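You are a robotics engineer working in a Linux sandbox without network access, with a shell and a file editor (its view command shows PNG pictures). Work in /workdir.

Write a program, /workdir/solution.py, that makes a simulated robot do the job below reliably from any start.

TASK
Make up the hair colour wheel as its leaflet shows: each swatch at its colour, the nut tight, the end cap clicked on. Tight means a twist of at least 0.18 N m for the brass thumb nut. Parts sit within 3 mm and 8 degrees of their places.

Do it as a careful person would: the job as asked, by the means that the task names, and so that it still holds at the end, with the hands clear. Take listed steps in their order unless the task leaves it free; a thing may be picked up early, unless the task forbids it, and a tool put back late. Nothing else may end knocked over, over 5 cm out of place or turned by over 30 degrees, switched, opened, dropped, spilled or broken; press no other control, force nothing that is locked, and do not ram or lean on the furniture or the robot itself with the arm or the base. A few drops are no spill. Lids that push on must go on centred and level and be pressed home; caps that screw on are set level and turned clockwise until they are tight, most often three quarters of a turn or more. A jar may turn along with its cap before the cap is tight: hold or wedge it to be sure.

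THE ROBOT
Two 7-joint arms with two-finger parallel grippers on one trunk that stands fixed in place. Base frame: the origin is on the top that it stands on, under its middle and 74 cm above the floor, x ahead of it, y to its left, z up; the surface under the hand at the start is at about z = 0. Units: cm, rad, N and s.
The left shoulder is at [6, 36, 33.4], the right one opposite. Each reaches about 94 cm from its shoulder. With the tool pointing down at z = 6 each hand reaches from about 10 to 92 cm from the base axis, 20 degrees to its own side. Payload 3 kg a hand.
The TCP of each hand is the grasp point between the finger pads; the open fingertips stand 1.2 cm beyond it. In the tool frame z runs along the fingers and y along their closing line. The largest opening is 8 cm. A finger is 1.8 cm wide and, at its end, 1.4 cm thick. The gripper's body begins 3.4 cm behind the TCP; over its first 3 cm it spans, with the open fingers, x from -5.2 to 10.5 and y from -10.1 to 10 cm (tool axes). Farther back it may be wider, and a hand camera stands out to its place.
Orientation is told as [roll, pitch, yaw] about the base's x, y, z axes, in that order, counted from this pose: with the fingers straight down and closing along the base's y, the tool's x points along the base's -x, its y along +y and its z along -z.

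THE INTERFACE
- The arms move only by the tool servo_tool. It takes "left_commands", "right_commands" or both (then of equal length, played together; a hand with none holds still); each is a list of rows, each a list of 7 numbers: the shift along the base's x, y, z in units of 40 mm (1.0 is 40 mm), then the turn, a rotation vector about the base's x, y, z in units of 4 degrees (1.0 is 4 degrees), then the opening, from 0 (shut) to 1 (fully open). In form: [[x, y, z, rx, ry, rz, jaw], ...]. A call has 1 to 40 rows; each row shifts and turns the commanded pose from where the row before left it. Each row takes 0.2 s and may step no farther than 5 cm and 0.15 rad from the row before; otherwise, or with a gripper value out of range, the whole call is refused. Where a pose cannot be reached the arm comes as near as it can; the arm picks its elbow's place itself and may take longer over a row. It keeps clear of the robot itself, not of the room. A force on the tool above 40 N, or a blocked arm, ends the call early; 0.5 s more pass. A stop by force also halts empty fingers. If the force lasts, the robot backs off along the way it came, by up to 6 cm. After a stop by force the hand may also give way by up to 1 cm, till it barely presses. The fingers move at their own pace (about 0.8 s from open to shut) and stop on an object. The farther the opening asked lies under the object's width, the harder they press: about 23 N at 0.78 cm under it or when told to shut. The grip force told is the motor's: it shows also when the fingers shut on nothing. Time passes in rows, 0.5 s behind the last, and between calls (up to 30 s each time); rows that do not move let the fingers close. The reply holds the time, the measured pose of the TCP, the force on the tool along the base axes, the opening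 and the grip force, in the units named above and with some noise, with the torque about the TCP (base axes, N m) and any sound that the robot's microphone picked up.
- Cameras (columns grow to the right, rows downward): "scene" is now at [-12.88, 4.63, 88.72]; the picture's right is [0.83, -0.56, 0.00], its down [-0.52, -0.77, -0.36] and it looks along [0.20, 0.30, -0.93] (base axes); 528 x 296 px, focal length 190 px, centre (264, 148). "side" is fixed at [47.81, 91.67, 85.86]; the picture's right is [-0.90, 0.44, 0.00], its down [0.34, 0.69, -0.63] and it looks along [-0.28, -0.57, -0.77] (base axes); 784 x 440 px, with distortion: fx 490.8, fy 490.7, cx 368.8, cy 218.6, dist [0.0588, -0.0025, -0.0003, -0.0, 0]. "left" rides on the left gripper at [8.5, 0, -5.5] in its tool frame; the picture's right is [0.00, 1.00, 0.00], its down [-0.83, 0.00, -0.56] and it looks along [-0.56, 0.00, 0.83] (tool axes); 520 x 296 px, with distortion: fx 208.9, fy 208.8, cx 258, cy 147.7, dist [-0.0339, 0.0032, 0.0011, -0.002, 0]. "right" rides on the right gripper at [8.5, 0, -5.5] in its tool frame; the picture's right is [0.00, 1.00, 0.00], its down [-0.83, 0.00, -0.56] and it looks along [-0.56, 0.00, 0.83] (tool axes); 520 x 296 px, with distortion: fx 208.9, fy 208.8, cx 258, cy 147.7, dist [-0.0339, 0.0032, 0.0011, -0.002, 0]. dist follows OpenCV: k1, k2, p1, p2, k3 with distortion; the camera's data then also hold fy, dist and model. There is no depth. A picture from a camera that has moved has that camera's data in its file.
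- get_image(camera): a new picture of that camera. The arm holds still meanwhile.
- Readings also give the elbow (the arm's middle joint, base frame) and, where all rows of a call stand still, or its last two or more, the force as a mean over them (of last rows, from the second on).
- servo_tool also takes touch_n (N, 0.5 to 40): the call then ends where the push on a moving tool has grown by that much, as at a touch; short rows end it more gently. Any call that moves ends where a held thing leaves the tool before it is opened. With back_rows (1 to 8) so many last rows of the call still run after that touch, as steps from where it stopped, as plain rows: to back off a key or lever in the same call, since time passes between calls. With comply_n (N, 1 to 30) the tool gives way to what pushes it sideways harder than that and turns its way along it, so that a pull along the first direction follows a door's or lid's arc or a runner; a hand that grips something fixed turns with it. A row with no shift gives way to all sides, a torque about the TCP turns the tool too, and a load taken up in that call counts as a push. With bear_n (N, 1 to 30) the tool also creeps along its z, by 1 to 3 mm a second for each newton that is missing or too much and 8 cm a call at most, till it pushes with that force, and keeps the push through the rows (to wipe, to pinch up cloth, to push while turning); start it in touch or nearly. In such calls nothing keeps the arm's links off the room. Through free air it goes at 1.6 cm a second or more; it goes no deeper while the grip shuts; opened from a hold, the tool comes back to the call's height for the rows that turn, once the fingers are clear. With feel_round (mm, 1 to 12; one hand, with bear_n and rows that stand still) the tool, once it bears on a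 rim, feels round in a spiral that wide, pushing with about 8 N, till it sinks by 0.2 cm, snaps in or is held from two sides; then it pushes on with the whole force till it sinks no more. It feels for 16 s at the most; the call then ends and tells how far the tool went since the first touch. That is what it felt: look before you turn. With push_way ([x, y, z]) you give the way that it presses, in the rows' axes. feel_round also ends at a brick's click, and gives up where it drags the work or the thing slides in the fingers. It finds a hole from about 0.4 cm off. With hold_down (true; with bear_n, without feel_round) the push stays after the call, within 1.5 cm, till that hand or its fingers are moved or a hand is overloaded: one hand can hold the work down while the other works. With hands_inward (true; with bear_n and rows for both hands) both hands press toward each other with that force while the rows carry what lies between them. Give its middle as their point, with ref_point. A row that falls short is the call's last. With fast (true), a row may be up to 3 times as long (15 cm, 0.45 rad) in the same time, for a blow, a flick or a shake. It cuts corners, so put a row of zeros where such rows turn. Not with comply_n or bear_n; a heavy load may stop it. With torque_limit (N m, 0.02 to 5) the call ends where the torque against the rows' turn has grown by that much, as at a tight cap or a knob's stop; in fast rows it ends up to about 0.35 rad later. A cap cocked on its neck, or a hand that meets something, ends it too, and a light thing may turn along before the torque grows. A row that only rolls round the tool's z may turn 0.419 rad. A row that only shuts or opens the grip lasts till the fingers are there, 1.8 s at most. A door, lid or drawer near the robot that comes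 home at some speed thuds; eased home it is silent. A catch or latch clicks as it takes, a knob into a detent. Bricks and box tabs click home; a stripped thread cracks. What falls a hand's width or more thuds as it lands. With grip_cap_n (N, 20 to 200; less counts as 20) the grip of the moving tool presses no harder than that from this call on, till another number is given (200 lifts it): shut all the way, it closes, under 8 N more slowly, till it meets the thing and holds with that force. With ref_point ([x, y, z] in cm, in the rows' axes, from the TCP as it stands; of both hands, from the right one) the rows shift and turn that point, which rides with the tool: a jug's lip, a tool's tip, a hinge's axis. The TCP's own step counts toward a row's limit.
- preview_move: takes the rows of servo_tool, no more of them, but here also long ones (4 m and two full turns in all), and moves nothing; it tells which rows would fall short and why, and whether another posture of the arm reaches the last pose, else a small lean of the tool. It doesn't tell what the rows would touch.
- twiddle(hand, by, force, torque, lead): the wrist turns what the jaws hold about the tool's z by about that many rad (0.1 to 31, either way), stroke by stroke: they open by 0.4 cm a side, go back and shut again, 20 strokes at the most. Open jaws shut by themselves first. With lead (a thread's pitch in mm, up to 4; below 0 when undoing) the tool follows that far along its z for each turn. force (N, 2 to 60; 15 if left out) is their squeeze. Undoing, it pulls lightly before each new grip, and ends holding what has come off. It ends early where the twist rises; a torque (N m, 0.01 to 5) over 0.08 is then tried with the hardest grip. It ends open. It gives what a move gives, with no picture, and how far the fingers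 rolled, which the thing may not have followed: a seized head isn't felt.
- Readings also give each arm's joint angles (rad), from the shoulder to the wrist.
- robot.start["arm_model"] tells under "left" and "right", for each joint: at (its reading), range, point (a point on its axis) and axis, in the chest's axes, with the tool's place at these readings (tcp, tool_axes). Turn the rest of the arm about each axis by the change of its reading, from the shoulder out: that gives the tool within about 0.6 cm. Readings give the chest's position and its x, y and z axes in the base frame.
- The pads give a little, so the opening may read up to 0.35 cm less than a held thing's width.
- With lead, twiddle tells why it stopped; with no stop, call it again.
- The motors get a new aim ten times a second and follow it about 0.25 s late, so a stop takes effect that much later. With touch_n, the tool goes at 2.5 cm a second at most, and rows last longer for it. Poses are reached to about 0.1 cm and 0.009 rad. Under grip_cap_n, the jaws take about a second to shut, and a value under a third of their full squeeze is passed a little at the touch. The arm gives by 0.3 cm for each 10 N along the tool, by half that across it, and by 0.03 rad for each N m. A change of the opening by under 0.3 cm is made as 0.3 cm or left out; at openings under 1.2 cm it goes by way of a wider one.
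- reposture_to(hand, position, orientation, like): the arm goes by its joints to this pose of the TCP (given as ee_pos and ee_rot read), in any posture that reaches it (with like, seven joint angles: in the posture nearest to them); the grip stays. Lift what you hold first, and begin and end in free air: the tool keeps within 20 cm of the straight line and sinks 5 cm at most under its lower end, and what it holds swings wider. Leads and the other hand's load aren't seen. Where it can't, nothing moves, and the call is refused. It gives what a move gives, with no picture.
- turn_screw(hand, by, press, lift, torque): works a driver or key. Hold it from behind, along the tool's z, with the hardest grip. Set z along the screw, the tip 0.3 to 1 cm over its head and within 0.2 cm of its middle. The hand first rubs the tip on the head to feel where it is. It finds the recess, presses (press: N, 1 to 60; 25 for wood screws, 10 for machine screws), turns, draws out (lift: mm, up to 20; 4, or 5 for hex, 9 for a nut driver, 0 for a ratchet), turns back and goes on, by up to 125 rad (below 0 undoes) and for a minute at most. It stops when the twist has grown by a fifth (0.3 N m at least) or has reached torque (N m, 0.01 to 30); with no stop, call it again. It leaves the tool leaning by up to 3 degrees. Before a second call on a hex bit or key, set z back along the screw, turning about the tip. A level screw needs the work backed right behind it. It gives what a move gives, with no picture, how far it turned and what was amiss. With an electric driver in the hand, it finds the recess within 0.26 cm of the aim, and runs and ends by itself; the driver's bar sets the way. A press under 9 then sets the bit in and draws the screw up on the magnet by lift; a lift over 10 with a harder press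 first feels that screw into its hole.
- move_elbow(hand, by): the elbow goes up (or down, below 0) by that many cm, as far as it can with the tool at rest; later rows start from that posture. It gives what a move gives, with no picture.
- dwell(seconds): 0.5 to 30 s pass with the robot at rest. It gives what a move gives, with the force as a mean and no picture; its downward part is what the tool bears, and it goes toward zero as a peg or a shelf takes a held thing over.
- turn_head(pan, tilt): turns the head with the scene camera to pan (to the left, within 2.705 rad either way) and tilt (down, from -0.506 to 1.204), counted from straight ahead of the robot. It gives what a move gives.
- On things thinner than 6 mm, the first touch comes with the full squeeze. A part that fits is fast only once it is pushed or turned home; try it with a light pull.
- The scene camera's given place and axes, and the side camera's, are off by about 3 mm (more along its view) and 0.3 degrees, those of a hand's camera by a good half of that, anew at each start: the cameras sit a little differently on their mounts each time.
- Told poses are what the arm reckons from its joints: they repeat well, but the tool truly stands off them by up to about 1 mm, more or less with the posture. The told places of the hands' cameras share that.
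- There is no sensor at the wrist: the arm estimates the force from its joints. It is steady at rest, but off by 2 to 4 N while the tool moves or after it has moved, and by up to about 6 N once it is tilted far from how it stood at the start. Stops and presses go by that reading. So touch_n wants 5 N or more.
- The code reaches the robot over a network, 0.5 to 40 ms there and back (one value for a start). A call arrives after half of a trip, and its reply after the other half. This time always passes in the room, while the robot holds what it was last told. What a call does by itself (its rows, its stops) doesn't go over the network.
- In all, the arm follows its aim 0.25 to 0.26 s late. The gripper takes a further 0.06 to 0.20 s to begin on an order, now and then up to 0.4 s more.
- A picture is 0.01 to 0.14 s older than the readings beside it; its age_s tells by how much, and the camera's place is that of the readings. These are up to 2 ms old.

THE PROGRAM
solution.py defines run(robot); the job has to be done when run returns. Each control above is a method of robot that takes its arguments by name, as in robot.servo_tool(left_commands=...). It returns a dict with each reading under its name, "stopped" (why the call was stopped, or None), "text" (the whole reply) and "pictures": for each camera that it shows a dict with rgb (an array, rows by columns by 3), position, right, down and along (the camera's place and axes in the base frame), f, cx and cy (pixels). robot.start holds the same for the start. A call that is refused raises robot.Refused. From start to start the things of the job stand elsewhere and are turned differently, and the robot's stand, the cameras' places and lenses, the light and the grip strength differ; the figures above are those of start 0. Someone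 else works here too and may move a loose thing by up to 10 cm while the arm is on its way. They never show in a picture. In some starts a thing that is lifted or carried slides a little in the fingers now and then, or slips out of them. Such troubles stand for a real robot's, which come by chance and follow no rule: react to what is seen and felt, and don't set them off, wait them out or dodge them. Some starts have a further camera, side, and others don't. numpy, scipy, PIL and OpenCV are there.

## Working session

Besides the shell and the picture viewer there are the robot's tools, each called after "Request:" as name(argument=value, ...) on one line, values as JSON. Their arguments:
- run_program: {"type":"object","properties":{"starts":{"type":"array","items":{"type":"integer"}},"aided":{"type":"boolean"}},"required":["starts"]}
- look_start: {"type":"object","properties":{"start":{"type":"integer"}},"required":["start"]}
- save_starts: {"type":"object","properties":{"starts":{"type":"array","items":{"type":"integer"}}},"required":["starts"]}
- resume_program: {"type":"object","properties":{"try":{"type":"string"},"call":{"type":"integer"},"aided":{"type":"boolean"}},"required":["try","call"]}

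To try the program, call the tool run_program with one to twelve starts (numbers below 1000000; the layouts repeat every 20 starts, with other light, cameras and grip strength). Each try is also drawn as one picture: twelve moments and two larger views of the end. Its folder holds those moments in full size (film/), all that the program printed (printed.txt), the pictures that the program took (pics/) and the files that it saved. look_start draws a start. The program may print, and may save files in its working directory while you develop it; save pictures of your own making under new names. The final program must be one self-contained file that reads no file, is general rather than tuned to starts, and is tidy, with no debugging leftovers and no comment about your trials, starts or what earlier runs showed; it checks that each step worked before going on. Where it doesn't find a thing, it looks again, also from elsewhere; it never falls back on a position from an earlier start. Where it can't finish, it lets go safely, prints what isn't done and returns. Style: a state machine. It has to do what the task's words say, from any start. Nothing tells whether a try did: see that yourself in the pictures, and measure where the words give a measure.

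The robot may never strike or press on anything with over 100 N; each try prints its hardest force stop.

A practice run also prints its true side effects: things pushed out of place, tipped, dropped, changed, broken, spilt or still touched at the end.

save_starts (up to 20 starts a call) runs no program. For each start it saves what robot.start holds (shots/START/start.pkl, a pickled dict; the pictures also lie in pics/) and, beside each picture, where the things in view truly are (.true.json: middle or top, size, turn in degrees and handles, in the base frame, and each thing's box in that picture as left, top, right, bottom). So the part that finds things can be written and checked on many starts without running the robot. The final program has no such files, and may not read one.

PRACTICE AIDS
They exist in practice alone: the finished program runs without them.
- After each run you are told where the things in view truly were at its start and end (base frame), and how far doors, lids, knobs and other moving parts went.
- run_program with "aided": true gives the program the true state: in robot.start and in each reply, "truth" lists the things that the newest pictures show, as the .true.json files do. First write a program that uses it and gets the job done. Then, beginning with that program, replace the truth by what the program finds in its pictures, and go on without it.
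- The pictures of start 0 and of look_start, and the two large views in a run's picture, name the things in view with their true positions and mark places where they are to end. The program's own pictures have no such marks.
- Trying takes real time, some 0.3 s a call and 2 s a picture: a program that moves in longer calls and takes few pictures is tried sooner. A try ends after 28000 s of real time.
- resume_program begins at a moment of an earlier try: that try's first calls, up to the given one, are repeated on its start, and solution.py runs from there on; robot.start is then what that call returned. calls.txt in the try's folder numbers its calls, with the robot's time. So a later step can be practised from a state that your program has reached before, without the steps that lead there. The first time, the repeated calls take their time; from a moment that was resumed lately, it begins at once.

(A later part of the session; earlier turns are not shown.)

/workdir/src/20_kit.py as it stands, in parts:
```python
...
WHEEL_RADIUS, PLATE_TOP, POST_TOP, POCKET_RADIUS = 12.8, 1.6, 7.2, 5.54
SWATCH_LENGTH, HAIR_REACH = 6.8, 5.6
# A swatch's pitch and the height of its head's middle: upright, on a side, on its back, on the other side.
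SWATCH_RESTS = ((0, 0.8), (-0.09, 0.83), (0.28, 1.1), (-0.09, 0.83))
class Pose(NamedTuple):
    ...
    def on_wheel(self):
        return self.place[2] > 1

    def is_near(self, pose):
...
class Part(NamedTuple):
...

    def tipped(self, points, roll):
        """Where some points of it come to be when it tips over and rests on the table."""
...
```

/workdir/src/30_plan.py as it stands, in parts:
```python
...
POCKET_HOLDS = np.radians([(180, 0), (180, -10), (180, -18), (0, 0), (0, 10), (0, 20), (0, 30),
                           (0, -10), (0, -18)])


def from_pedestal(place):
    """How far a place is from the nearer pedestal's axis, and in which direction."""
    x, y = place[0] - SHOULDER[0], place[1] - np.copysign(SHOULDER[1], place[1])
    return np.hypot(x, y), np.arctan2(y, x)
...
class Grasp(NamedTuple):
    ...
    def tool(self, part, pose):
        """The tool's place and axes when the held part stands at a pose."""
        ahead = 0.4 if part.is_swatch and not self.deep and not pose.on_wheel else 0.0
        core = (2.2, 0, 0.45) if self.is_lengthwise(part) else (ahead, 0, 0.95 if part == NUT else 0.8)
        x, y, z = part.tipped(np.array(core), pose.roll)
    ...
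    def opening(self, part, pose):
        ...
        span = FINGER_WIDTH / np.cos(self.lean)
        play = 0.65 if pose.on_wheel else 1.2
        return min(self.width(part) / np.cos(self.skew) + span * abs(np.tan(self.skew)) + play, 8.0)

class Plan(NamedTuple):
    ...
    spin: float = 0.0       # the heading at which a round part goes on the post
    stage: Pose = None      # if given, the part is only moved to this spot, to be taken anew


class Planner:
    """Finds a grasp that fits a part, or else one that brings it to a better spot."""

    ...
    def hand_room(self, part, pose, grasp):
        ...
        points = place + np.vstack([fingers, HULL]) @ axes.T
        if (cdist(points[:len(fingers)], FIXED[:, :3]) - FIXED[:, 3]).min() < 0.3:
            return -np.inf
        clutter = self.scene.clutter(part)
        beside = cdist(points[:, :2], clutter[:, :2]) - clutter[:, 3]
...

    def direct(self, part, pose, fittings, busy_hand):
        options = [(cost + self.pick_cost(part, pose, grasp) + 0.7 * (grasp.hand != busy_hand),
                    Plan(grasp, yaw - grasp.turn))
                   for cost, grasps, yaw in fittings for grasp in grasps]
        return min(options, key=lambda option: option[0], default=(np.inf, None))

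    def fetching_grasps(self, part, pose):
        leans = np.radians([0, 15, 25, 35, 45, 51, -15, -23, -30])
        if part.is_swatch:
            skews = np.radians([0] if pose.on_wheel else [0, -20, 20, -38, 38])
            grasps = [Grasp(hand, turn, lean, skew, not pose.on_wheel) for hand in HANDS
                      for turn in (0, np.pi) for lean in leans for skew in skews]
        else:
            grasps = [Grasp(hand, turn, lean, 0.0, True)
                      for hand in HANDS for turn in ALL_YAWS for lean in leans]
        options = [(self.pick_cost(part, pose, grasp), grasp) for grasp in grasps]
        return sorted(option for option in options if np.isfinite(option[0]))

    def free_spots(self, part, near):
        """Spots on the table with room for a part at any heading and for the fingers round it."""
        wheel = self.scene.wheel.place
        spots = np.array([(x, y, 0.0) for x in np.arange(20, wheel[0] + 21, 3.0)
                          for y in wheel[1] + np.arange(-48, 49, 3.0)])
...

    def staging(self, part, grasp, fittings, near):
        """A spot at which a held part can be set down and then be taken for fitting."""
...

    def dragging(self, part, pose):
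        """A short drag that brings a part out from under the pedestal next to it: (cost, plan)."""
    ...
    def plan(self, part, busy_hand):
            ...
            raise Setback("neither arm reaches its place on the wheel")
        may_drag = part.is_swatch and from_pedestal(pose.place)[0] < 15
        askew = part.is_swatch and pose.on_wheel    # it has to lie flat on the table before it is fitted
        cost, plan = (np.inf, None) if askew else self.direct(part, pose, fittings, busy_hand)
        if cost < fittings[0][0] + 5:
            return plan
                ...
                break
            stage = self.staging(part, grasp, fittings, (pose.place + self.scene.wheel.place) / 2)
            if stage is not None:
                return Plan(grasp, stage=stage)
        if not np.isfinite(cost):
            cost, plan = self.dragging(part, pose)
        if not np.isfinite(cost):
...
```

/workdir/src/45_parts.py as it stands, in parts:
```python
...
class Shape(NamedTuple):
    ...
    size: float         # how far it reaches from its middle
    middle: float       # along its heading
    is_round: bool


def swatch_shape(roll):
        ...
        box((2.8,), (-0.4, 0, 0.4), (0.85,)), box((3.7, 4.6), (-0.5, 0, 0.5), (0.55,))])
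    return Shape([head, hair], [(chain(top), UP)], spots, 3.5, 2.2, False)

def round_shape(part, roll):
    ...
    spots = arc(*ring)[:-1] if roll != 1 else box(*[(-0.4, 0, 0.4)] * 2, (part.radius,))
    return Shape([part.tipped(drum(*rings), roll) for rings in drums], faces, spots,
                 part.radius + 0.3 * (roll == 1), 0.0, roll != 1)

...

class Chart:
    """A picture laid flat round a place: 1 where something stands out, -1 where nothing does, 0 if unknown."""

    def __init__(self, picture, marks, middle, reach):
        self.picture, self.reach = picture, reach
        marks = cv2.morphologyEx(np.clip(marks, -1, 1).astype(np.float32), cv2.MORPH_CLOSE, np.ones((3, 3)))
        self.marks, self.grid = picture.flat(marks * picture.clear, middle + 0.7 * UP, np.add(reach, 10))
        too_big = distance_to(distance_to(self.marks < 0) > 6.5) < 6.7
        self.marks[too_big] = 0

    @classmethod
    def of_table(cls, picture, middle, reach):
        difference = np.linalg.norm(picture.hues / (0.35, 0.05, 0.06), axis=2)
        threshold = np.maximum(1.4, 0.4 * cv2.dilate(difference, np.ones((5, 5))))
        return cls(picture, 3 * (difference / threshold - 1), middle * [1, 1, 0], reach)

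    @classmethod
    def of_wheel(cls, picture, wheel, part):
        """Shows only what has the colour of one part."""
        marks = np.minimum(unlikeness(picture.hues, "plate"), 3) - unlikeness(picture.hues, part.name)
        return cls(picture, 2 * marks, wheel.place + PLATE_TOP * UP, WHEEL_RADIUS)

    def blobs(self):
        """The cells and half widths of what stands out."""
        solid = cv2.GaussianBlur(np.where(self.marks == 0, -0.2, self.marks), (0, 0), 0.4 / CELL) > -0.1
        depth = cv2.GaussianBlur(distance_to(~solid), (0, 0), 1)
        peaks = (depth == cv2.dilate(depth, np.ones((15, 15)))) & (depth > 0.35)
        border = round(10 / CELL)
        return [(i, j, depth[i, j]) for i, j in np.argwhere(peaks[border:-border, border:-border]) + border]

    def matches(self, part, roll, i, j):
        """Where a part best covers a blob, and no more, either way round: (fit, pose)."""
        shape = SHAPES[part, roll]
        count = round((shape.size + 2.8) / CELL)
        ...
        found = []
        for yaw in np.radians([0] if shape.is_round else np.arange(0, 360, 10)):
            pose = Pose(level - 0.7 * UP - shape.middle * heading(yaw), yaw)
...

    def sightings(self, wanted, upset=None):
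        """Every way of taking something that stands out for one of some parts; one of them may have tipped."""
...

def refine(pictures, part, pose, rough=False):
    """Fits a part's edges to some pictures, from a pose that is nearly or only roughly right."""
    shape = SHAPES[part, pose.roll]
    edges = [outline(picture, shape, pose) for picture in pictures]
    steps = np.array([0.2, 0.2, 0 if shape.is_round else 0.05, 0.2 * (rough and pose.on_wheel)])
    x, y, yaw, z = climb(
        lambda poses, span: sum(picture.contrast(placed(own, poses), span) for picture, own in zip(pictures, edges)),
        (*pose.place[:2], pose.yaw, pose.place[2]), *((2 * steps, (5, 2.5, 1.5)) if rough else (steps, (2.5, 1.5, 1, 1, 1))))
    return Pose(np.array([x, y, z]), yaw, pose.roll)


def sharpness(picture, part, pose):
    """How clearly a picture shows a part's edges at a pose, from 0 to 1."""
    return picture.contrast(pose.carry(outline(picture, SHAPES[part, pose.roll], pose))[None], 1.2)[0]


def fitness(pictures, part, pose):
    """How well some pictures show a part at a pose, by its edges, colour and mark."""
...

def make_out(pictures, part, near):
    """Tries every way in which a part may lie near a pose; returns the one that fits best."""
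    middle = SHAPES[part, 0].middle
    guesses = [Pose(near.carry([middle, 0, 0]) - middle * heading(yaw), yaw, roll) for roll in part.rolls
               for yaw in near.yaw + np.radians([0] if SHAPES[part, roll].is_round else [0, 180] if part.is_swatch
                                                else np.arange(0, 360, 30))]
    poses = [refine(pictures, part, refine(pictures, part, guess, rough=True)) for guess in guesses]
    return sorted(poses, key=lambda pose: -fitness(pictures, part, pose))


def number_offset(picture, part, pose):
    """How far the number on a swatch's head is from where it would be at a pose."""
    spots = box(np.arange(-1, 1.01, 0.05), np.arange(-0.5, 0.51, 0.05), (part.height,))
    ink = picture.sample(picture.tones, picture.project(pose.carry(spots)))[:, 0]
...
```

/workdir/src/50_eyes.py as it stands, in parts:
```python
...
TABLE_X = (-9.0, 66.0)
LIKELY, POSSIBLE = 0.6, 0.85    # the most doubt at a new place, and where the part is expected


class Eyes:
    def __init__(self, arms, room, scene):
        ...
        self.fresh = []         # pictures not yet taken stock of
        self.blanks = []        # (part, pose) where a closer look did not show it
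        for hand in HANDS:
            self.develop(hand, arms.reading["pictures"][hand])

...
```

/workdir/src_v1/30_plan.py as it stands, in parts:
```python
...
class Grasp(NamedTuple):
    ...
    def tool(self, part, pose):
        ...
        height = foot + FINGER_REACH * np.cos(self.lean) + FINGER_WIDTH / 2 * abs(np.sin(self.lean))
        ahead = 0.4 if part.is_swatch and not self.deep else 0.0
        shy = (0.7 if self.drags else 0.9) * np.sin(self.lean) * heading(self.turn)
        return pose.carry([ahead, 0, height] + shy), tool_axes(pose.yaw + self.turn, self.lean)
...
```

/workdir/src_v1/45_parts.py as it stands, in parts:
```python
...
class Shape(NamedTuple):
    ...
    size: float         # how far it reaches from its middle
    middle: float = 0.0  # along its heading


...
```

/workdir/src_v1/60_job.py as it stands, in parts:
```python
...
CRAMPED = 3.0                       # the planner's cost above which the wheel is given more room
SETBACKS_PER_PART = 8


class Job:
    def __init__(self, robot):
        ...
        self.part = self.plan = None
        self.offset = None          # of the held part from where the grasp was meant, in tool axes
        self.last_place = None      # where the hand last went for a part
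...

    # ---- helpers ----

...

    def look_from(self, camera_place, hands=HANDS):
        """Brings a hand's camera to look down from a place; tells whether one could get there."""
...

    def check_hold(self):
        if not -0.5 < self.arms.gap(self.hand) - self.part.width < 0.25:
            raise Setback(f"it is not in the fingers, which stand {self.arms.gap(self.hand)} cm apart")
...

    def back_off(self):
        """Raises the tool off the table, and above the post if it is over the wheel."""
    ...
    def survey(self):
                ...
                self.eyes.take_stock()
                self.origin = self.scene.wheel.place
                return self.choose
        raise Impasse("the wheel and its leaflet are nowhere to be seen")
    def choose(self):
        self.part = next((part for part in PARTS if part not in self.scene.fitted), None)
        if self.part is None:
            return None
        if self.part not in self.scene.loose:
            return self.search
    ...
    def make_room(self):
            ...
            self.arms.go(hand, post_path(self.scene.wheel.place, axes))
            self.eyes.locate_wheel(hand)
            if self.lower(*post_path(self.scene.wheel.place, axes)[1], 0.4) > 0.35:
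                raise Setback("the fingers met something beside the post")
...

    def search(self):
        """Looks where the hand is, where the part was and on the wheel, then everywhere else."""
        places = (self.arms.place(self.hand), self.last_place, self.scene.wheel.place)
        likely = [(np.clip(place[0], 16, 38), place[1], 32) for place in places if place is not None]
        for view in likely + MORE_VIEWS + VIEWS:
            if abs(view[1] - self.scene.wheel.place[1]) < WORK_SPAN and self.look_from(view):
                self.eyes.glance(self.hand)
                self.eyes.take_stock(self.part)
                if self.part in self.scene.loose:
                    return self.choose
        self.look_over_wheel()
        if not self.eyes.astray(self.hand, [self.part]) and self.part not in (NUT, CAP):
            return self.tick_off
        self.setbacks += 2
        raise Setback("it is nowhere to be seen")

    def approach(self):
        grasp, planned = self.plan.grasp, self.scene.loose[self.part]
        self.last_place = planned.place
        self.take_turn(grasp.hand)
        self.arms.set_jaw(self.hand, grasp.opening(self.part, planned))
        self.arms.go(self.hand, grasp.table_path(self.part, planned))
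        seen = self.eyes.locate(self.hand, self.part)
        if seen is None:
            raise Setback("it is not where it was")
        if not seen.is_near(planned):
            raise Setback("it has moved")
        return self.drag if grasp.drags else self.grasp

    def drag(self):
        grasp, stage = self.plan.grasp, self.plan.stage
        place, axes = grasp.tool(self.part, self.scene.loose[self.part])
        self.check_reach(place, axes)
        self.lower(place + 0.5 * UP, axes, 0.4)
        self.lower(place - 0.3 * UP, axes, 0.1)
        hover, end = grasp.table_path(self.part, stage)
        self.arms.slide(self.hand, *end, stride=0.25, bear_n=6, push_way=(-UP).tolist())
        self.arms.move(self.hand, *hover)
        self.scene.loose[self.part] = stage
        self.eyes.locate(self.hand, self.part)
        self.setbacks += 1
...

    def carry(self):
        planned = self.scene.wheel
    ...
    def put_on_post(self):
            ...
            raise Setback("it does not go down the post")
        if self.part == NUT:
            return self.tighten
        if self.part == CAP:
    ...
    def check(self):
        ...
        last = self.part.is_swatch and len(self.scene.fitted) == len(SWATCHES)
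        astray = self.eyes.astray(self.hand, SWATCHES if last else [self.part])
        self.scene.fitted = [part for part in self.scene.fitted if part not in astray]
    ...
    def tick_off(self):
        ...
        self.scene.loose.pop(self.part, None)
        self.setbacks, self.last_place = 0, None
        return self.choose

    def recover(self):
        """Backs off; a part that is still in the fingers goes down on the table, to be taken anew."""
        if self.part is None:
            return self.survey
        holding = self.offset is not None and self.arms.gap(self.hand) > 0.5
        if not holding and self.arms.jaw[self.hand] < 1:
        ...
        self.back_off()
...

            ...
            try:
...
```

```bash
cd /workdir/dev; python - <<'E'
from sub import *
f='20_kit.py'
sub(f,"        return self.place[2] > 1\n","        return self.place[2] > 0.5\n")
sub(f,'''    def tipped(self, points, roll):''','''    def is_round(self, roll):
        """Whether it is the same at every heading."""
        return not self.is_swatch and roll != 1

    def tipped(self, points, roll):''')
sub(f,"SWATCH_LENGTH, HAIR_REACH = 6.8, 5.6\n","SWATCH_LENGTH, SWATCH_MIDDLE = 6.8, 2.2     # the middle is counted from that of its head\n")

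f='30_plan.py'
sub(f,'''                           (0, -10), (0, -18)])
''','''                           (0, -10), (0, -18)])
# Between these leans the hand's body just clears the table; a tipped part is turned up by that much.
LEAN_RANGE, LEAN_RANGE_COST = np.radians([-30, 51]), 10.0
# The hand's body as boxes (lower and upper corners, in tool axes) that the post must stay out of.
HAND_BOXES = np.array([[(-1.9, -10, -20), (1.9, 10, -1)], [(-5.2, -2.5, -20), (10.6, 2.5, -4.5)]])
''')
sub(f,"core = (2.2, 0, 0.45) if","core = (SWATCH_MIDDLE, 0, 0.45) if")
sub(f,"        ahead = 0.4 if part.is_swatch and not self.deep and not pose.on_wheel else 0.0\n","        ahead = 0.4 if part.is_swatch and not self.deep else 0.0\n")
sub(f,"        play = 0.65 if pose.on_wheel else 1.2\n","        play = 0.8 if pose.on_wheel else 1.2\n")
sub(f,'''to be taken anew


class Planner''','''to be taken anew
    release: Grasp = None   # how the hand stands there, if it turns the part up on the way


class Planner''')
sub(f,'''        if (cdist(points[:len(fingers)], FIXED[:, :3]) - FIXED[:, 3]).min() < 0.3:
            return -np.inf
''','''        post = (self.scene.wheel.place + np.linspace(4, POST_TOP, 4)[:, None, None] * UP - place) @ axes
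        if (np.maximum(HAND_BOXES[:, 0] - post, post - HAND_BOXES[:, 1]).max(2).min() < 0.5
                or (cdist(points[:len(fingers)], FIXED[:, :3]) - FIXED[:, 3]).min() < 0.3):
            return -np.inf
''')
between(f,"    def direct(self","    def free_spots",'''    def direct(self, part, pose, fittings, busy_hand):
        """The best way to fit a part, or to turn it up, from where it lies: (cost, plan)."""
        if pose.on_wheel:
            options = []
        elif pose.roll:
            options = [(self.pick_cost(part, pose, plan.grasp) + self.pick_cost(part, plan.stage, plan.release)
                        - LEAN_RANGE_COST, plan) for plan in rightings(part, pose)]
        else:
            options = [(cost + self.pick_cost(part, pose, grasp) + 0.7 * (grasp.hand != busy_hand),
                        Plan(grasp, yaw - grasp.turn)) for cost, grasps, yaw in fittings for grasp in grasps]
        return min(options, key=lambda option: option[0], default=(np.inf, None))

    def fetching_grasps(self, part, pose):
        leans = np.radians([0, 15, 25, 35, 45, 51, -15, -23, -30])
        turns = (0, np.pi) if part.is_swatch else ALL_YAWS if part.is_round(pose.roll) else (-np.pi / 2, np.pi / 2)
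        skews = np.radians([0] if part.is_round(pose.roll) else [0, -20, 20, -38, 38])
        grasps = [Grasp(hand, turn, lean, skew, True)
                  for hand in HANDS for turn in turns for lean in leans for skew in skews]
        options = [(self.pick_cost(part, pose, grasp), grasp) for grasp in grasps]
        return sorted(option for option in options if np.isfinite(option[0]))

''')
sub(f,'''class Planner:
''','''def rightings(part, pose):
    """The plans that bring a tipped part a step nearer to upright, on the spot where it lies."""
    if part.is_swatch and pose.roll == 2:       # head over heels
        stages = [(Pose(pose.carry([2 * SWATCH_MIDDLE, 0, 0]), pose.yaw + np.pi), 0, np.pi)]
    else:                                       # a quarter turn about its heading
        way = 1 if pose.roll == 3 else -1
        stages = [(Pose(pose.place, pose.yaw + turn, (pose.roll + way) % 4), turn - way * np.pi / 2, -way * np.pi / 2)
                  for turn in (ALL_YAWS[::2] if part.is_round(pose.roll) else [0])]
    return [Plan(Grasp(hand, first + side, leans[0], deep=True), stage=stage,
                 release=Grasp(hand, last + side, leans[1], deep=True))
            for stage, first, last in stages for hand in HANDS
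            for side, leans in ((0, LEAN_RANGE), (np.pi, LEAN_RANGE[::-1]))]


class Planner:
''')
between(f,"    def staging(self","    def dragging",'''    def staging(self, part, roll, grasp, fittings, near):
        """A spot at which a held part can be set down and then be taken for its next step."""
        best = (np.inf, None)
        for tried, spot in enumerate(self.free_spots(part, near)[:90:3]):
            onward = None
            for yaw in ALL_YAWS[::2]:
                pose = Pose(spot, yaw, roll)
                cost = self.cost(grasp.hand, grasp.table_path(part, pose, skewed=False))
                if cost < best[0]:
                    if onward is None or not part.is_round(roll):
                        onward = min(self.direct(part, pose, fittings[:3], grasp.hand)[0], 50)
                    best = min(best, (cost + onward, pose), key=lambda option: option[0])
            if best[0] < (fittings[0][0] if fittings else 50) + 3 + 0.5 * tried:
                break
        return best[1]

''')
sub(f,'''        may_drag = part.is_swatch and from_pedestal(pose.place)[0] < 15
        askew = part.is_swatch and pose.on_wheel    # it has to lie flat on the table before it is fitted
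        cost, plan = (np.inf, None) if askew else self.direct(part, pose, fittings, busy_hand)
''','''        may_drag = part.is_swatch and from_pedestal(pose.place)[0] < 15 and not pose.on_wheel
        cost, plan = self.direct(part, pose, fittings, busy_hand)
''')
sub(f,"self.staging(part, grasp, fittings,","self.staging(part, pose.roll, grasp, fittings,")
sub(f,"        if not np.isfinite(cost):\n            cost, plan = self.dragging","        if not np.isfinite(cost) and not pose.on_wheel:\n            cost, plan = self.dragging")

f='45_parts.py'
sub(f,"    middle: float       # along its heading\n    is_round: bool\n","    middle: float = 0.0  # along its heading\n")
sub(f,"spots, 3.5, 2.2, False)","spots, 3.5, SWATCH_MIDDLE)")
sub(f,"""faces, spots,
                 part.radius + 0.3 * (roll == 1), 0.0, roll != 1)""","faces, spots, part.radius + 0.3 * (roll == 1))")
sub(f,"[0] if shape.is_round else np.arange(0, 360, 10)","[0] if part.is_round(roll) else np.arange(0, 360, 10)")
between(f,"class Chart:","    def blobs",'''class Chart:
    """A picture laid flat round a place: 1 where something stands out, -1 where nothing does, 0 if unknown."""

    def __init__(self, picture, marks, grid):
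        self.picture, self.marks, self.grid = picture, marks, grid
        too_big = distance_to(distance_to(self.marks < 0) > 6.5) < 6.7
        self.marks[too_big] = 0

    @staticmethod
    def marks_of(difference):
        threshold = np.maximum(1.4, 0.4 * cv2.dilate(difference, np.ones((5, 5))))
        marks = np.clip(3 * (difference / threshold - 1), -1, 1).astype(np.float32)
        return cv2.morphologyEx(marks, cv2.MORPH_CLOSE, np.ones((3, 3)))

    @classmethod
    def of_table(cls, picture, middle, reach):
        """Shows what is unlike the table."""
        marks = cls.marks_of(np.linalg.norm(picture.hues / (0.35, 0.05, 0.06), axis=2)) * picture.clear
        return cls(picture, *picture.flat(marks, np.append(middle[:2], 0.7), reach + 10))

    @classmethod
    def of_change(cls, picture, wheel, earlier_picture, earlier_wheel):
        """Shows what has changed on the wheel between two pictures from above it."""
        hues, grid = picture.flat(picture.hues, wheel.place + (PLATE_TOP + 0.7) * UP, WHEEL_RADIUS + 12)
        pixels = earlier_picture.project(earlier_wheel.carry((grid - wheel.place) @ rot_z(wheel.yaw)))
        earlier = Picture.sample(earlier_picture.hues, pixels)
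        seen = Picture.sample(earlier_picture.clear, pixels) * Picture.sample(picture.clear, picture.project(grid))
        hues -= np.median((hues - earlier)[np.linalg.norm(grid - wheel.place, axis=2) < WHEEL_RADIUS], 0)
        low, high = cv2.erode(earlier, np.ones((3, 3))), cv2.dilate(earlier, np.ones((3, 3)))
        difference = np.linalg.norm((hues - np.clip(hues, low, high)) / (0.07, 0.04, 0.04), axis=2)
        return cls(picture, cls.marks_of(difference * (seen == 1)) * seen, grid)

''')
between(f,"def refine(","def sharpness",'''def refine(pictures, part, pose, rough=False):
    """Fits a part's edges to some pictures, from a pose that is nearly or only roughly right."""
    edges = [outline(picture, SHAPES[part, pose.roll], pose) for picture in pictures]

    def score(poses, span):
        return sum(picture.contrast(placed(own, poses), span) for picture, own in zip(pictures, edges))

    free_height = pose.on_wheel and len(pictures) > 1
    steps = np.array([0.2, 0.2, 0 if part.is_round(pose.roll) else 0.05, 0.2 * free_height])
    best = (*pose.place[:2], pose.yaw, pose.place[2])
    if rough:
        best = climb(score, best, 2 * steps, (5, 2.5))
    x, y, yaw, z = climb(score, best, steps, (2.5, 1.5, 1, 1, 1))
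    return Pose(np.array([x, y, z]), yaw, pose.roll)


''')
between(f,"def make_out(","def number_offset",'''def make_out(pictures, part, near):
    """Tries every way in which a part may lie near a pose; returns the one that fits best."""
    middle = SHAPES[part, 0].middle
    levels = np.arange(PLATE_TOP - 0.3, part.seat + 1.5, 1.4) if near.on_wheel else [0]
    guesses = [Pose(near.carry([middle, 0, level - near.place[2]]) - middle * heading(yaw), yaw, roll)
               for level in levels for roll in part.rolls
               for yaw in near.yaw + np.radians([0] if part.is_round(roll) else [0, 180] if part.is_swatch
                                                else np.arange(0, 360, 45))]
    return max((refine(pictures, part, guess, rough=True) for guess in guesses),
               key=lambda pose: fitness(pictures, part, pose))


''')

f='50_eyes.py'
sub(f,"LIKELY, POSSIBLE = 0.6, 0.85    # the most doubt at a new place, and where the part is expected\n",
"""SURE, LIKELY = 0.45, 0.65   # the most doubt of a sighting of a part whose place is known, and of one that is missing
SHOWN = 0.2                 # the least fitness of a part that is there
""")
sub(f,"did not show it\n","did not show it\n        self.before = None      # hand, picture and pose of the wheel when all was last well with it\n")
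between(f,"    def sightings(self",None,'''    def overview(self, hand):
        picture = self.look(hand)
        self.note_wheel(find_wheel(picture, self.scene.wheel.place, 4), 0.4)
        return picture

    def astray(self, hand, picture, parts):
        """Those of some parts that a picture from above does not show in their places."""
        astray = [part for part in parts if not sits_at(picture, part, part.home(self.scene.wheel))]
        if not astray:
            self.before = hand, picture, self.scene.wheel
        return astray

    def doubt(self, sighting):
        return sighting.doubt + 0.15 * sum(part == sighting.part and np.linalg.norm(place - sighting.pose.place) < 2
                                           for part, place in self.blanks)

    def find_on_wheel(self, picture, part):
        """Notes a part that a picture from above shows on the wheel, where there was nothing before."""
        wheel = self.scene.wheel
        found = Chart.of_change(picture, wheel, *self.before[1:]).sightings([part], part)
        found = [sighting for sighting in found if np.linalg.norm(sighting.pose.place - wheel.place) < WHEEL_RADIUS + 2]
        if part.is_swatch:
            home = part.home(wheel)
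            found.append(Sighting(0.4 + oddness(picture, [part], home)[0], part, home, picture))
        best = min(found, key=self.doubt, default=None)
        if best and self.doubt(best) < 0.85:
            self.scene.loose[part] = best.pose

    def sightings(self, picture, middle, reach, sought=None):
        """Loose parts on the table round a place."""
        wheel = self.scene.wheel.place
        wanted = [part for part in PARTS if part not in self.scene.fitted]
        return [sighting for sighting in Chart.of_table(picture, middle, reach).sightings(wanted, sought)
                for place in [sighting.pose.place]
                if np.linalg.norm(place - wheel) > WHEEL_RADIUS and abs(place - wheel)[1] < WORK_SPAN
                and TABLE_X[0] < place[0] < TABLE_X[1] and from_pedestal(place)[0] > 7]

    def sort_out(self, sightings):
        """Gives each part its best sighting, the surest first, and each thing to one part only."""
        chosen = {}
        for sighting in sorted(sightings, key=self.doubt):
            if sighting.part not in chosen and not any(sighting.overlaps(rival) for rival in chosen.values()):
                chosen[sighting.part] = sighting
        for part, best in chosen.items():
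            known, pictures = self.scene.loose.get(part), [best.picture]
            if self.doubt(best) > (SURE if known else LIKELY) or known and (known.roll or known.on_wheel):
                continue
            poses = [sighting.pose for sighting in sightings
                     if sighting.part == part and sighting.picture is best.picture and sighting.overlaps(best)]
            self.scene.loose[part] = max((refine(pictures, part, pose) for pose in poses + [known] if pose),
                                         key=lambda pose: fitness(pictures, part, pose))

    def take_stock(self, sought=None):
        """Notes the loose parts that the fresh pictures show; a sought one may have tipped over."""
        self.sort_out([sighting for picture in self.fresh
                       for sighting in self.sightings(picture, picture.origin, picture.origin[2], sought)])
        self.fresh = []

    def confirm(self, pictures, part, pose):
        """Notes a part at a pose if some close pictures show it there, else as missing."""
        if fitness(pictures, part, pose) < SHOWN:
            self.blanks.append((part, self.scene.loose.pop(part).place))
            raise Setback("it is not where it seemed to be")
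        self.scene.loose[part] = pose
        return pose

    def locate(self, hand, part):
        """Measures a loose part, and its neighbours, from close by."""
        picture = self.look(hand)
        self.sort_out(self.sightings(picture, self.scene.loose[part].place, 11))
        return self.confirm([picture], part, refine([picture], part, self.scene.loose[part]))

    def examine(self, part):
        """Makes out from the fresh pictures how a part lies."""
        pictures, self.fresh = self.fresh, []
        pose = make_out(pictures, part, self.scene.loose[part])
        self.confirm(pictures, part, pose if pose.on_wheel else pose._replace(place=pose.place * [1, 1, 0]))
''')
sub(f,"# (part, pose) where","# (part, place) where")

f='60_job.py'
sub(f,"SETBACKS_PER_PART = 8\n","SETBACKS_PER_PART, ROUNDS = 14, 150     # the most before the job is given up\n")
between(f,"        self.offset = None          # of the held","    # ---- helpers",'''        self.taken = None           # how the part lay when the hand last went for it
        self.offset = None          # of the held part from where the grasp was meant, in tool axes
        self.origin = None          # of the wheel, as long as it has not been slid
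        self.setbacks = self.rounds = 0

    def run(self):
        state = self.start
        while state is not None and self.setbacks < SETBACKS_PER_PART + 4:
            try:
                state = state()
            except Setback as setback:
                print(f"{self.part.name if self.part else 'start'}: {setback}")
                self.setbacks = max(self.setbacks + 1, SETBACKS_PER_PART * isinstance(setback, Impasse))
                state = self.recover
        self.finish()

''')
between(f,"    def look_from(","    def check_hold",'''    def look_with(self, options):
        """Brings an open hand to the best of some poses (place, axes, cost); returns its axes, or None."""
        options = [(cost + self.planner.cost(hand, [(place, axes)] * 2) + 1.0 * (hand != self.hand), hand, place, axes)
                   for hand, place, axes, cost in options]
        cost, hand, place, axes = min(options, key=lambda option: option[0])
        if not np.isfinite(cost):
            return None
        self.take_turn(hand)
        self.arms.go(hand, [(place, axes)] * 2)
        if self.offset is None and self.arms.jaw[hand] < 8:
            self.arms.set_jaw(hand, 8.0)
        return axes

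    def look_from(self, camera_place, hands=HANDS):
        """Brings a hand's camera to look down from a place; tells whether one could get there."""
        return self.look_with((hand, camera_place - axes @ CAMERA_MOUNT, axes, 2 * abs(np.cos(yaw)))
                              for hand in hands for yaw in np.radians([90, -90, 180, 0])
                              for axes in [tool_axes(yaw, VIEW_LEAN)]) is not None

    def look_over_wheel(self, hands=HANDS):
        if not any(self.look_from(self.scene.wheel.place + height * UP, hands) for height in (25, 30, 36)):
            raise Setback("no camera gets over the wheel")

''')
sub(f,"self.arms.gap(self.hand) - self.part.width < 0.25:","self.arms.gap(self.hand) - self.plan.grasp.width(self.part) < 0.5:")
sub(f,'''    def back_off(self):''','''    def land(self, place, axes):
        """Sets the held part on the table, slowly for the last of the way."""
        if self.lower(place + 0.9 * UP, axes, 0.4) < 0.2:
            self.lower(place - 0.15 * UP, axes, 0.12)

    def back_off(self):''')
sub(f,'''                self.origin = self.scene.wheel.place
                return self.choose''','''                self.look_over_wheel()
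                self.eyes.astray(self.hand, self.eyes.overview(self.hand), [])
                self.origin = self.scene.wheel.place
                return self.choose''')
sub(f,'''        if self.part is None:
            return None
        if self.part not in''','''        self.rounds += 1
        if self.part is None or self.setbacks >= SETBACKS_PER_PART or self.rounds > ROUNDS:
            return None
        if self.part not in''')
sub(f,'''            self.eyes.locate_wheel(hand)
            if self.lower(''','''            if not self.eyes.locate_wheel(hand):
                raise Setback("the wheel is not where it was")
            if self.lower(''')
between(f,"    def search(self):","    def carry(self):",'''    def search(self):
        """Looks on the wheel, where the hand was and where the part was, then everywhere else."""
        places = [self.arms.place(self.hand)] + ([self.taken.place] if self.taken else [])
        self.look_over_wheel([self.eyes.before[0]])
        picture = self.eyes.overview(self.hand)
        if self.part not in (NUT, CAP) and not self.eyes.astray(self.hand, picture, [self.part]):
            return self.tick_off
        self.eyes.find_on_wheel(picture, self.part)
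        for view in [(np.clip(x, 16, 38), y, 32) for x, y, _ in places] + MORE_VIEWS + VIEWS:
            if self.part in self.scene.loose:
                break
            if abs(view[1] - self.scene.wheel.place[1]) < WORK_SPAN and self.look_from(view):
                self.eyes.glance(self.hand)
                self.eyes.take_stock(self.part)
        if self.part not in self.scene.loose:
            self.setbacks += 4
            raise Setback("it is nowhere to be seen")
        return self.examine

    def examine(self):
        """Looks at a part that may have tipped over from three sides."""
        pose, sides = self.scene.loose[self.part], []
        middle = pose.carry([SHAPES[self.part, 0].middle / 2, 0, 0])
        for _ in range(3):
            axes = self.look_with((hand, middle + (7.8 + 6 * pose.on_wheel * (self.part == DISC)) * UP, axes,
                                   sum(6 * max(axes[:, 0] @ side + 0.2, 0) for side in sides))
                                  for hand in HANDS for yaw in ALL_YAWS for axes in [tool_axes(yaw)])
            if axes is None:
                return self.choose
            sides.append(axes[:, 0])
            self.eyes.glance(self.hand)
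        self.eyes.examine(self.part)
        return self.choose

    def approach(self):
        grasp, self.taken = self.plan.grasp, self.scene.loose[self.part]
        self.take_turn(grasp.hand)
        self.arms.set_jaw(self.hand, grasp.opening(self.part, self.taken))
        self.arms.go(self.hand, grasp.table_path(self.part, self.taken))
        if not self.eyes.locate(self.hand, self.part).is_near(self.taken):
            raise Setback("it has moved")
        return self.drag if grasp.drags else self.grasp

    def drag(self):
        grasp, stage = self.plan.grasp, self.plan.stage
        place, axes = grasp.tool(self.part, self.scene.loose[self.part])
        self.check_reach(place, axes)
        self.lower(place + 0.5 * UP, axes, 0.4)
        self.lower(place - 0.3 * UP, axes, 0.1)
        hover, end = grasp.table_path(self.part, stage)
        self.arms.slide(self.hand, *end, stride=0.25, bear_n=6, push_way=(-UP).tolist())
        self.arms.move(self.hand, *hover)
        self.scene.loose[self.part] = stage
        self.setbacks += 1
        self.eyes.locate(self.hand, self.part)
        return self.choose

    def grasp(self):
        """On the wheel the fingers may well end on a pocket's wall, and still reach the part."""
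        hover, (place, axes) = self.plan.grasp.table_path(self.part, self.scene.loose[self.part])
        self.check_reach(place, axes)
        way = (hover[0] - place) / (hover[0][2] - place[2])
        height = self.lower(place + 1.6 * way, axes, 0.5) + 1.6
        if height < 1.95:
            height = self.lower(place, axes, 0.12 if self.taken.on_wheel else 0.25)
        del self.scene.loose[self.part]
        if height > (0.9 if self.taken.on_wheel else 0.35):
            self.room.dead_ends.append((self.hand, place, axes))
            raise Setback("the fingers met something on their way down")
        self.arms.set_jaw(self.hand, 0.0)
        self.offset = self.arms.axes(self.hand).T @ (self.arms.place(self.hand) - place) * [1, 0, 1]
        self.check_hold()
        self.arms.move(self.hand, *hover)
        self.check_hold()
        if self.plan.stage is None:
            return self.carry
        return self.somersault if self.part.is_swatch and (self.taken.roll, self.plan.stage.roll) == (2, 0) \\
            else self.set_down

    def set_down(self):
        grasp = self.plan.release or self.plan.grasp
        hover, hold = self.aim(grasp.table_path(self.part, self.plan.stage, skewed=False))
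        self.arms.go(self.hand, [hover, hold])
        self.check_hold()
        self.check_reach(*hold)
        self.land(*hold)
        self.let_go(hover)
        self.scene.loose[self.part] = self.plan.stage
        return self.examine if self.setbacks else self.choose

    def somersault(self):
        """Stands a swatch that lay on its back on its hair, and lays it over; it turns between the fingers."""
        hover, (place, axes) = self.plan.release.table_path(self.part, self.plan.stage)
        onward = -6.0 * heading(self.plan.stage.yaw)
        self.arms.move(self.hand, self.arms.place(self.hand) + 3 * UP)
        self.arms.go(self.hand, [(place - onward + 6.5 * UP, axes), (place, axes)])
        self.check_hold()
        height = self.lower(place - onward + 4 * UP, axes, 0.1) + 4
        for angle in np.radians(np.arange(10, 91, 10)):
            self.lower(place - (1 - np.sin(angle)) * onward + height * np.cos(angle) * UP, axes, 0.3)
        self.let_go(hover)
        self.scene.loose[self.part] = self.plan.stage
        return self.examine

''')
sub(f,'''        if self.part == NUT:
            return self.tighten''','''        print("!! post", self.part.name, round(height, 2))
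        if self.part == NUT and height < 0.25:
            raise Setback("it slides over the thread")
        if self.part == NUT:
            return self.tighten''')
sub(f,"self.eyes.astray(self.hand, SWATCHES if last","self.eyes.astray(self.hand, self.eyes.overview(self.hand), SWATCHES if last")
sub(f,"self.setbacks, self.last_place = 0, None","self.setbacks, self.taken = 0, None")
between(f,"    def recover(self):","        missing = [",'''    def recover(self):
        """Backs off; a part that is still in the fingers goes down on the table, to be taken anew."""
        if self.part is None:
            return self.survey if self.setbacks < SETBACKS_PER_PART else None
        holding = self.offset is not None and self.arms.gap(self.hand) > 0.3
        if not holding:
            self.offset = None
            if self.arms.jaw[self.hand] < 1:
                self.arms.set_jaw(self.hand, self.arms.gap(self.hand) + 1)
        self.back_off()
        if not holding:
            return self.choose
        fittings = self.planner.fittings(self.part, self.scene.wheel)
        stage = self.planner.staging(self.part, self.taken.roll, self.plan.grasp, fittings, self.scene.wheel.place)
        if stage is None:
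            raise Setback("there is no free spot for it")
        self.plan = Plan(self.plan.grasp, stage=stage)
        return self.set_down

    def put_down(self):
        """Lets go of a part where it is, as low as it goes."""
        if self.offset is not None:
            self.sink(FINGER_REACH + 0.5, None, 0.3)
            self.let_go([self.arms.place(self.hand) + 6 * UP])

    def finish(self):
        for step in (self.put_down, *(lambda hand=hand: self.arms.park(hand) for hand in HANDS)):
            try:
                step()
            except Setback as setback:
                print(setback)
''')
E
cat > watch.py <<'E'
# dev only: the real Eyes, with the truth (if given) used for logging alone
def tname(n): return {'sleeve':'spacer sleeve','disc':'clamp disc','nut':'brass thumb nut','cap':'pink end cap'}.get(n,n+' hair swatch')
def tpose(part,t):
    a=np.radians(t['yaw']+90);p=np.array([*t['centre'][:2],t['foot_top_z'][0]])
    return Pose(p-2.2*heading(a),a) if part.is_swatch else Pose(p)
import inspect as _ins
_Eyes=Eyes
class Eyes(_Eyes):
    T={}
    def look(s,hand,empty=True):
        st=_ins.stack(0);who=st[1].function;n=JOB.part.name if JOB.part else ''
        s.arms.robot.tag={'glance':{'survey':'view'}.get(st[2].function,st[2].function+' '+n),'locate':'hover '+n,'locate_wheel':'wheel '+n,'overview':'over-'+st[2].function+' '+n}.get(who,who)
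        r=s.arms.robot.get_image(camera=hand);s.now={t['name']:t for t in r.get('truth') or []};s.T=s.T|s.now
        t=s.now.get(tname(n))
        if t: print('     TRUE',s.arms.robot.tag,t['centre'],t['yaw'],t['tilt'],t['foot_top_z'])
        return s.develop(hand,r['pictures'][hand],empty)
    def err(s,p,q):
        t=s.T.get(tname(p.name))
        if not t: return None
        e=q.carry(p.tipped(np.array([2.2*p.is_swatch,0,p.height/2]),q.roll))-t['centre']
        a=np.degrees(abs(wrap(q.yaw-tpose(p,t).yaw))) if p.is_swatch and t['tilt']<30 else 0
        return np.linalg.norm(e[:2]),e[2],a,abs(t['tilt']-(0,90,180,90)[q.roll])>40 and not(p==SLEEVE and t['tilt']>140 and q.roll==0),t['tilt']
    def sort_out(s,S):
        old=dict(s.scene.loose);super().sort_out(S)
        for p,q in s.scene.loose.items():
            e=s.err(p,q)
            if q is not old.get(p) and e and(e[0]>1 or e[2]>15): print('!! missee',s.arms.robot.n,p.name,q.place.round(1),np.round(e,1))
    def confirm(s,P,p,q):
        e=s.err(p,q);f=fitness(P,p,q);m=f'{s.arms.robot.n} {p.name} n{len(P)} r{q.roll} {q.place.round(1)} f{f:.2f}'+(f' e{e[0]:.1f},{e[1]:.1f} t{e[4]}{" WRONG" if e[3] else ""}' if e else '')
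        print('!! see' if len(P)>1 or f<.25 or e and(e[0]>.35 or e[3] or e[2]>8) else '     SEE',m)
        return super().confirm(P,p,q)
    def locate(s,hand,part):
        print('     PLAN',JOB.plan);return super().locate(hand,part)
    def find_on_wheel(s,P,p):
        super().find_on_wheel(P,p);t=s.now.get(tname(p.name));q=s.scene.loose.get(p)
        on=t and np.linalg.norm(t['centre'][:2]-s.scene.wheel.place[:2])<13.5
        if on or q: print('!! onwheel' if not(on and q) or s.err(p,q)[0]>1 else '     onwheel',s.arms.robot.n,p.name,t and t['centre'],q and np.round(s.err(p,q) or 0,1))
    def astray(s,hand,P,parts):
        A=super().astray(hand,P,parts);W=s.now.get('colour wheel base')
        for p in parts:
            t=s.now.get(tname(p.name))
            if not(W and t): continue
            h=p.home(Pose(np.array([*W['centre'][:2],0]),np.radians(W['yaw']+90)));d=(tpose(p,t).place-h.place)@rot_z(h.yaw)
            if (abs(d).max()>.25 or 3<t['tilt']<177)!=(p in A): print('!! seat',s.arms.robot.n,p.name,'astray' if p in A else 'passed',d.round(2),t['tilt'])
        return A
def begin(robot):
    global JOB
    robot=Spy(robot)
    for h in HANDS:
        if h not in robot.start.setdefault('pictures',{}): robot.start['pictures'][h]=robot._r.get_image(camera=h)['pictures'][h]
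    JOB=Job.__new__(Job);JOB.part=None;JOB.__init__(robot);return JOB
def run(robot):
    t0=time.time();begin(robot).run()
    print('!! real',round(time.time()-t0),'sim',JOB.arms.reading['t'])
E
cat > inject.py <<'E'
# dev only: lets parts fall on their way, to practise the recovery
_Job=Job
class Job(_Job):
    fallen=set()
    def carry(s):
        rng=s.__dict__.setdefault('rng',np.random.default_rng(int(1e3*np.mean(s.arms.robot.start['pictures']['left']['rgb']))))
        if s.part not in s.fallen and rng.random()<(.45 if s.part.is_swatch else .8):
            s.fallen.add(s.part);A=s.arms;W=s.scene.wheel.place
            spot=W+rng.uniform(2,13.5)*heading(rng.uniform(0,7)) if rng.random()<.6 else (W+A.place(s.hand))*[.5,.5,0]+[*rng.normal(0,3,2),0]
            for _ in range(30):
                ax=Rotation.from_rotvec(rng.normal(0,.2,3)).as_matrix()@tool_axes(rng.uniform(0,7),s.plan.grasp.lean);path=[(spot+rng.uniform(9.5,14)*UP,ax)]*2
                if s.planner.cost(s.hand,path)<4: break
            A.go(s.hand,path);A.set_jaw(s.hand,5);s.offset=None;A.call('dwell',seconds=1.5)
            raise Setback('DROPPED')
        s.fallen.add(s.part)
        return super().carry()
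E
cat watch.py inject.py | ./mk.sh; cd ..; python -c "import ast;ast.parse(open('solution.py').read())"; awk 'length>120{print FILENAME":"FNR}' src/*.py
```

```text
src/45_parts.py:319
src/45_parts.py:321
```

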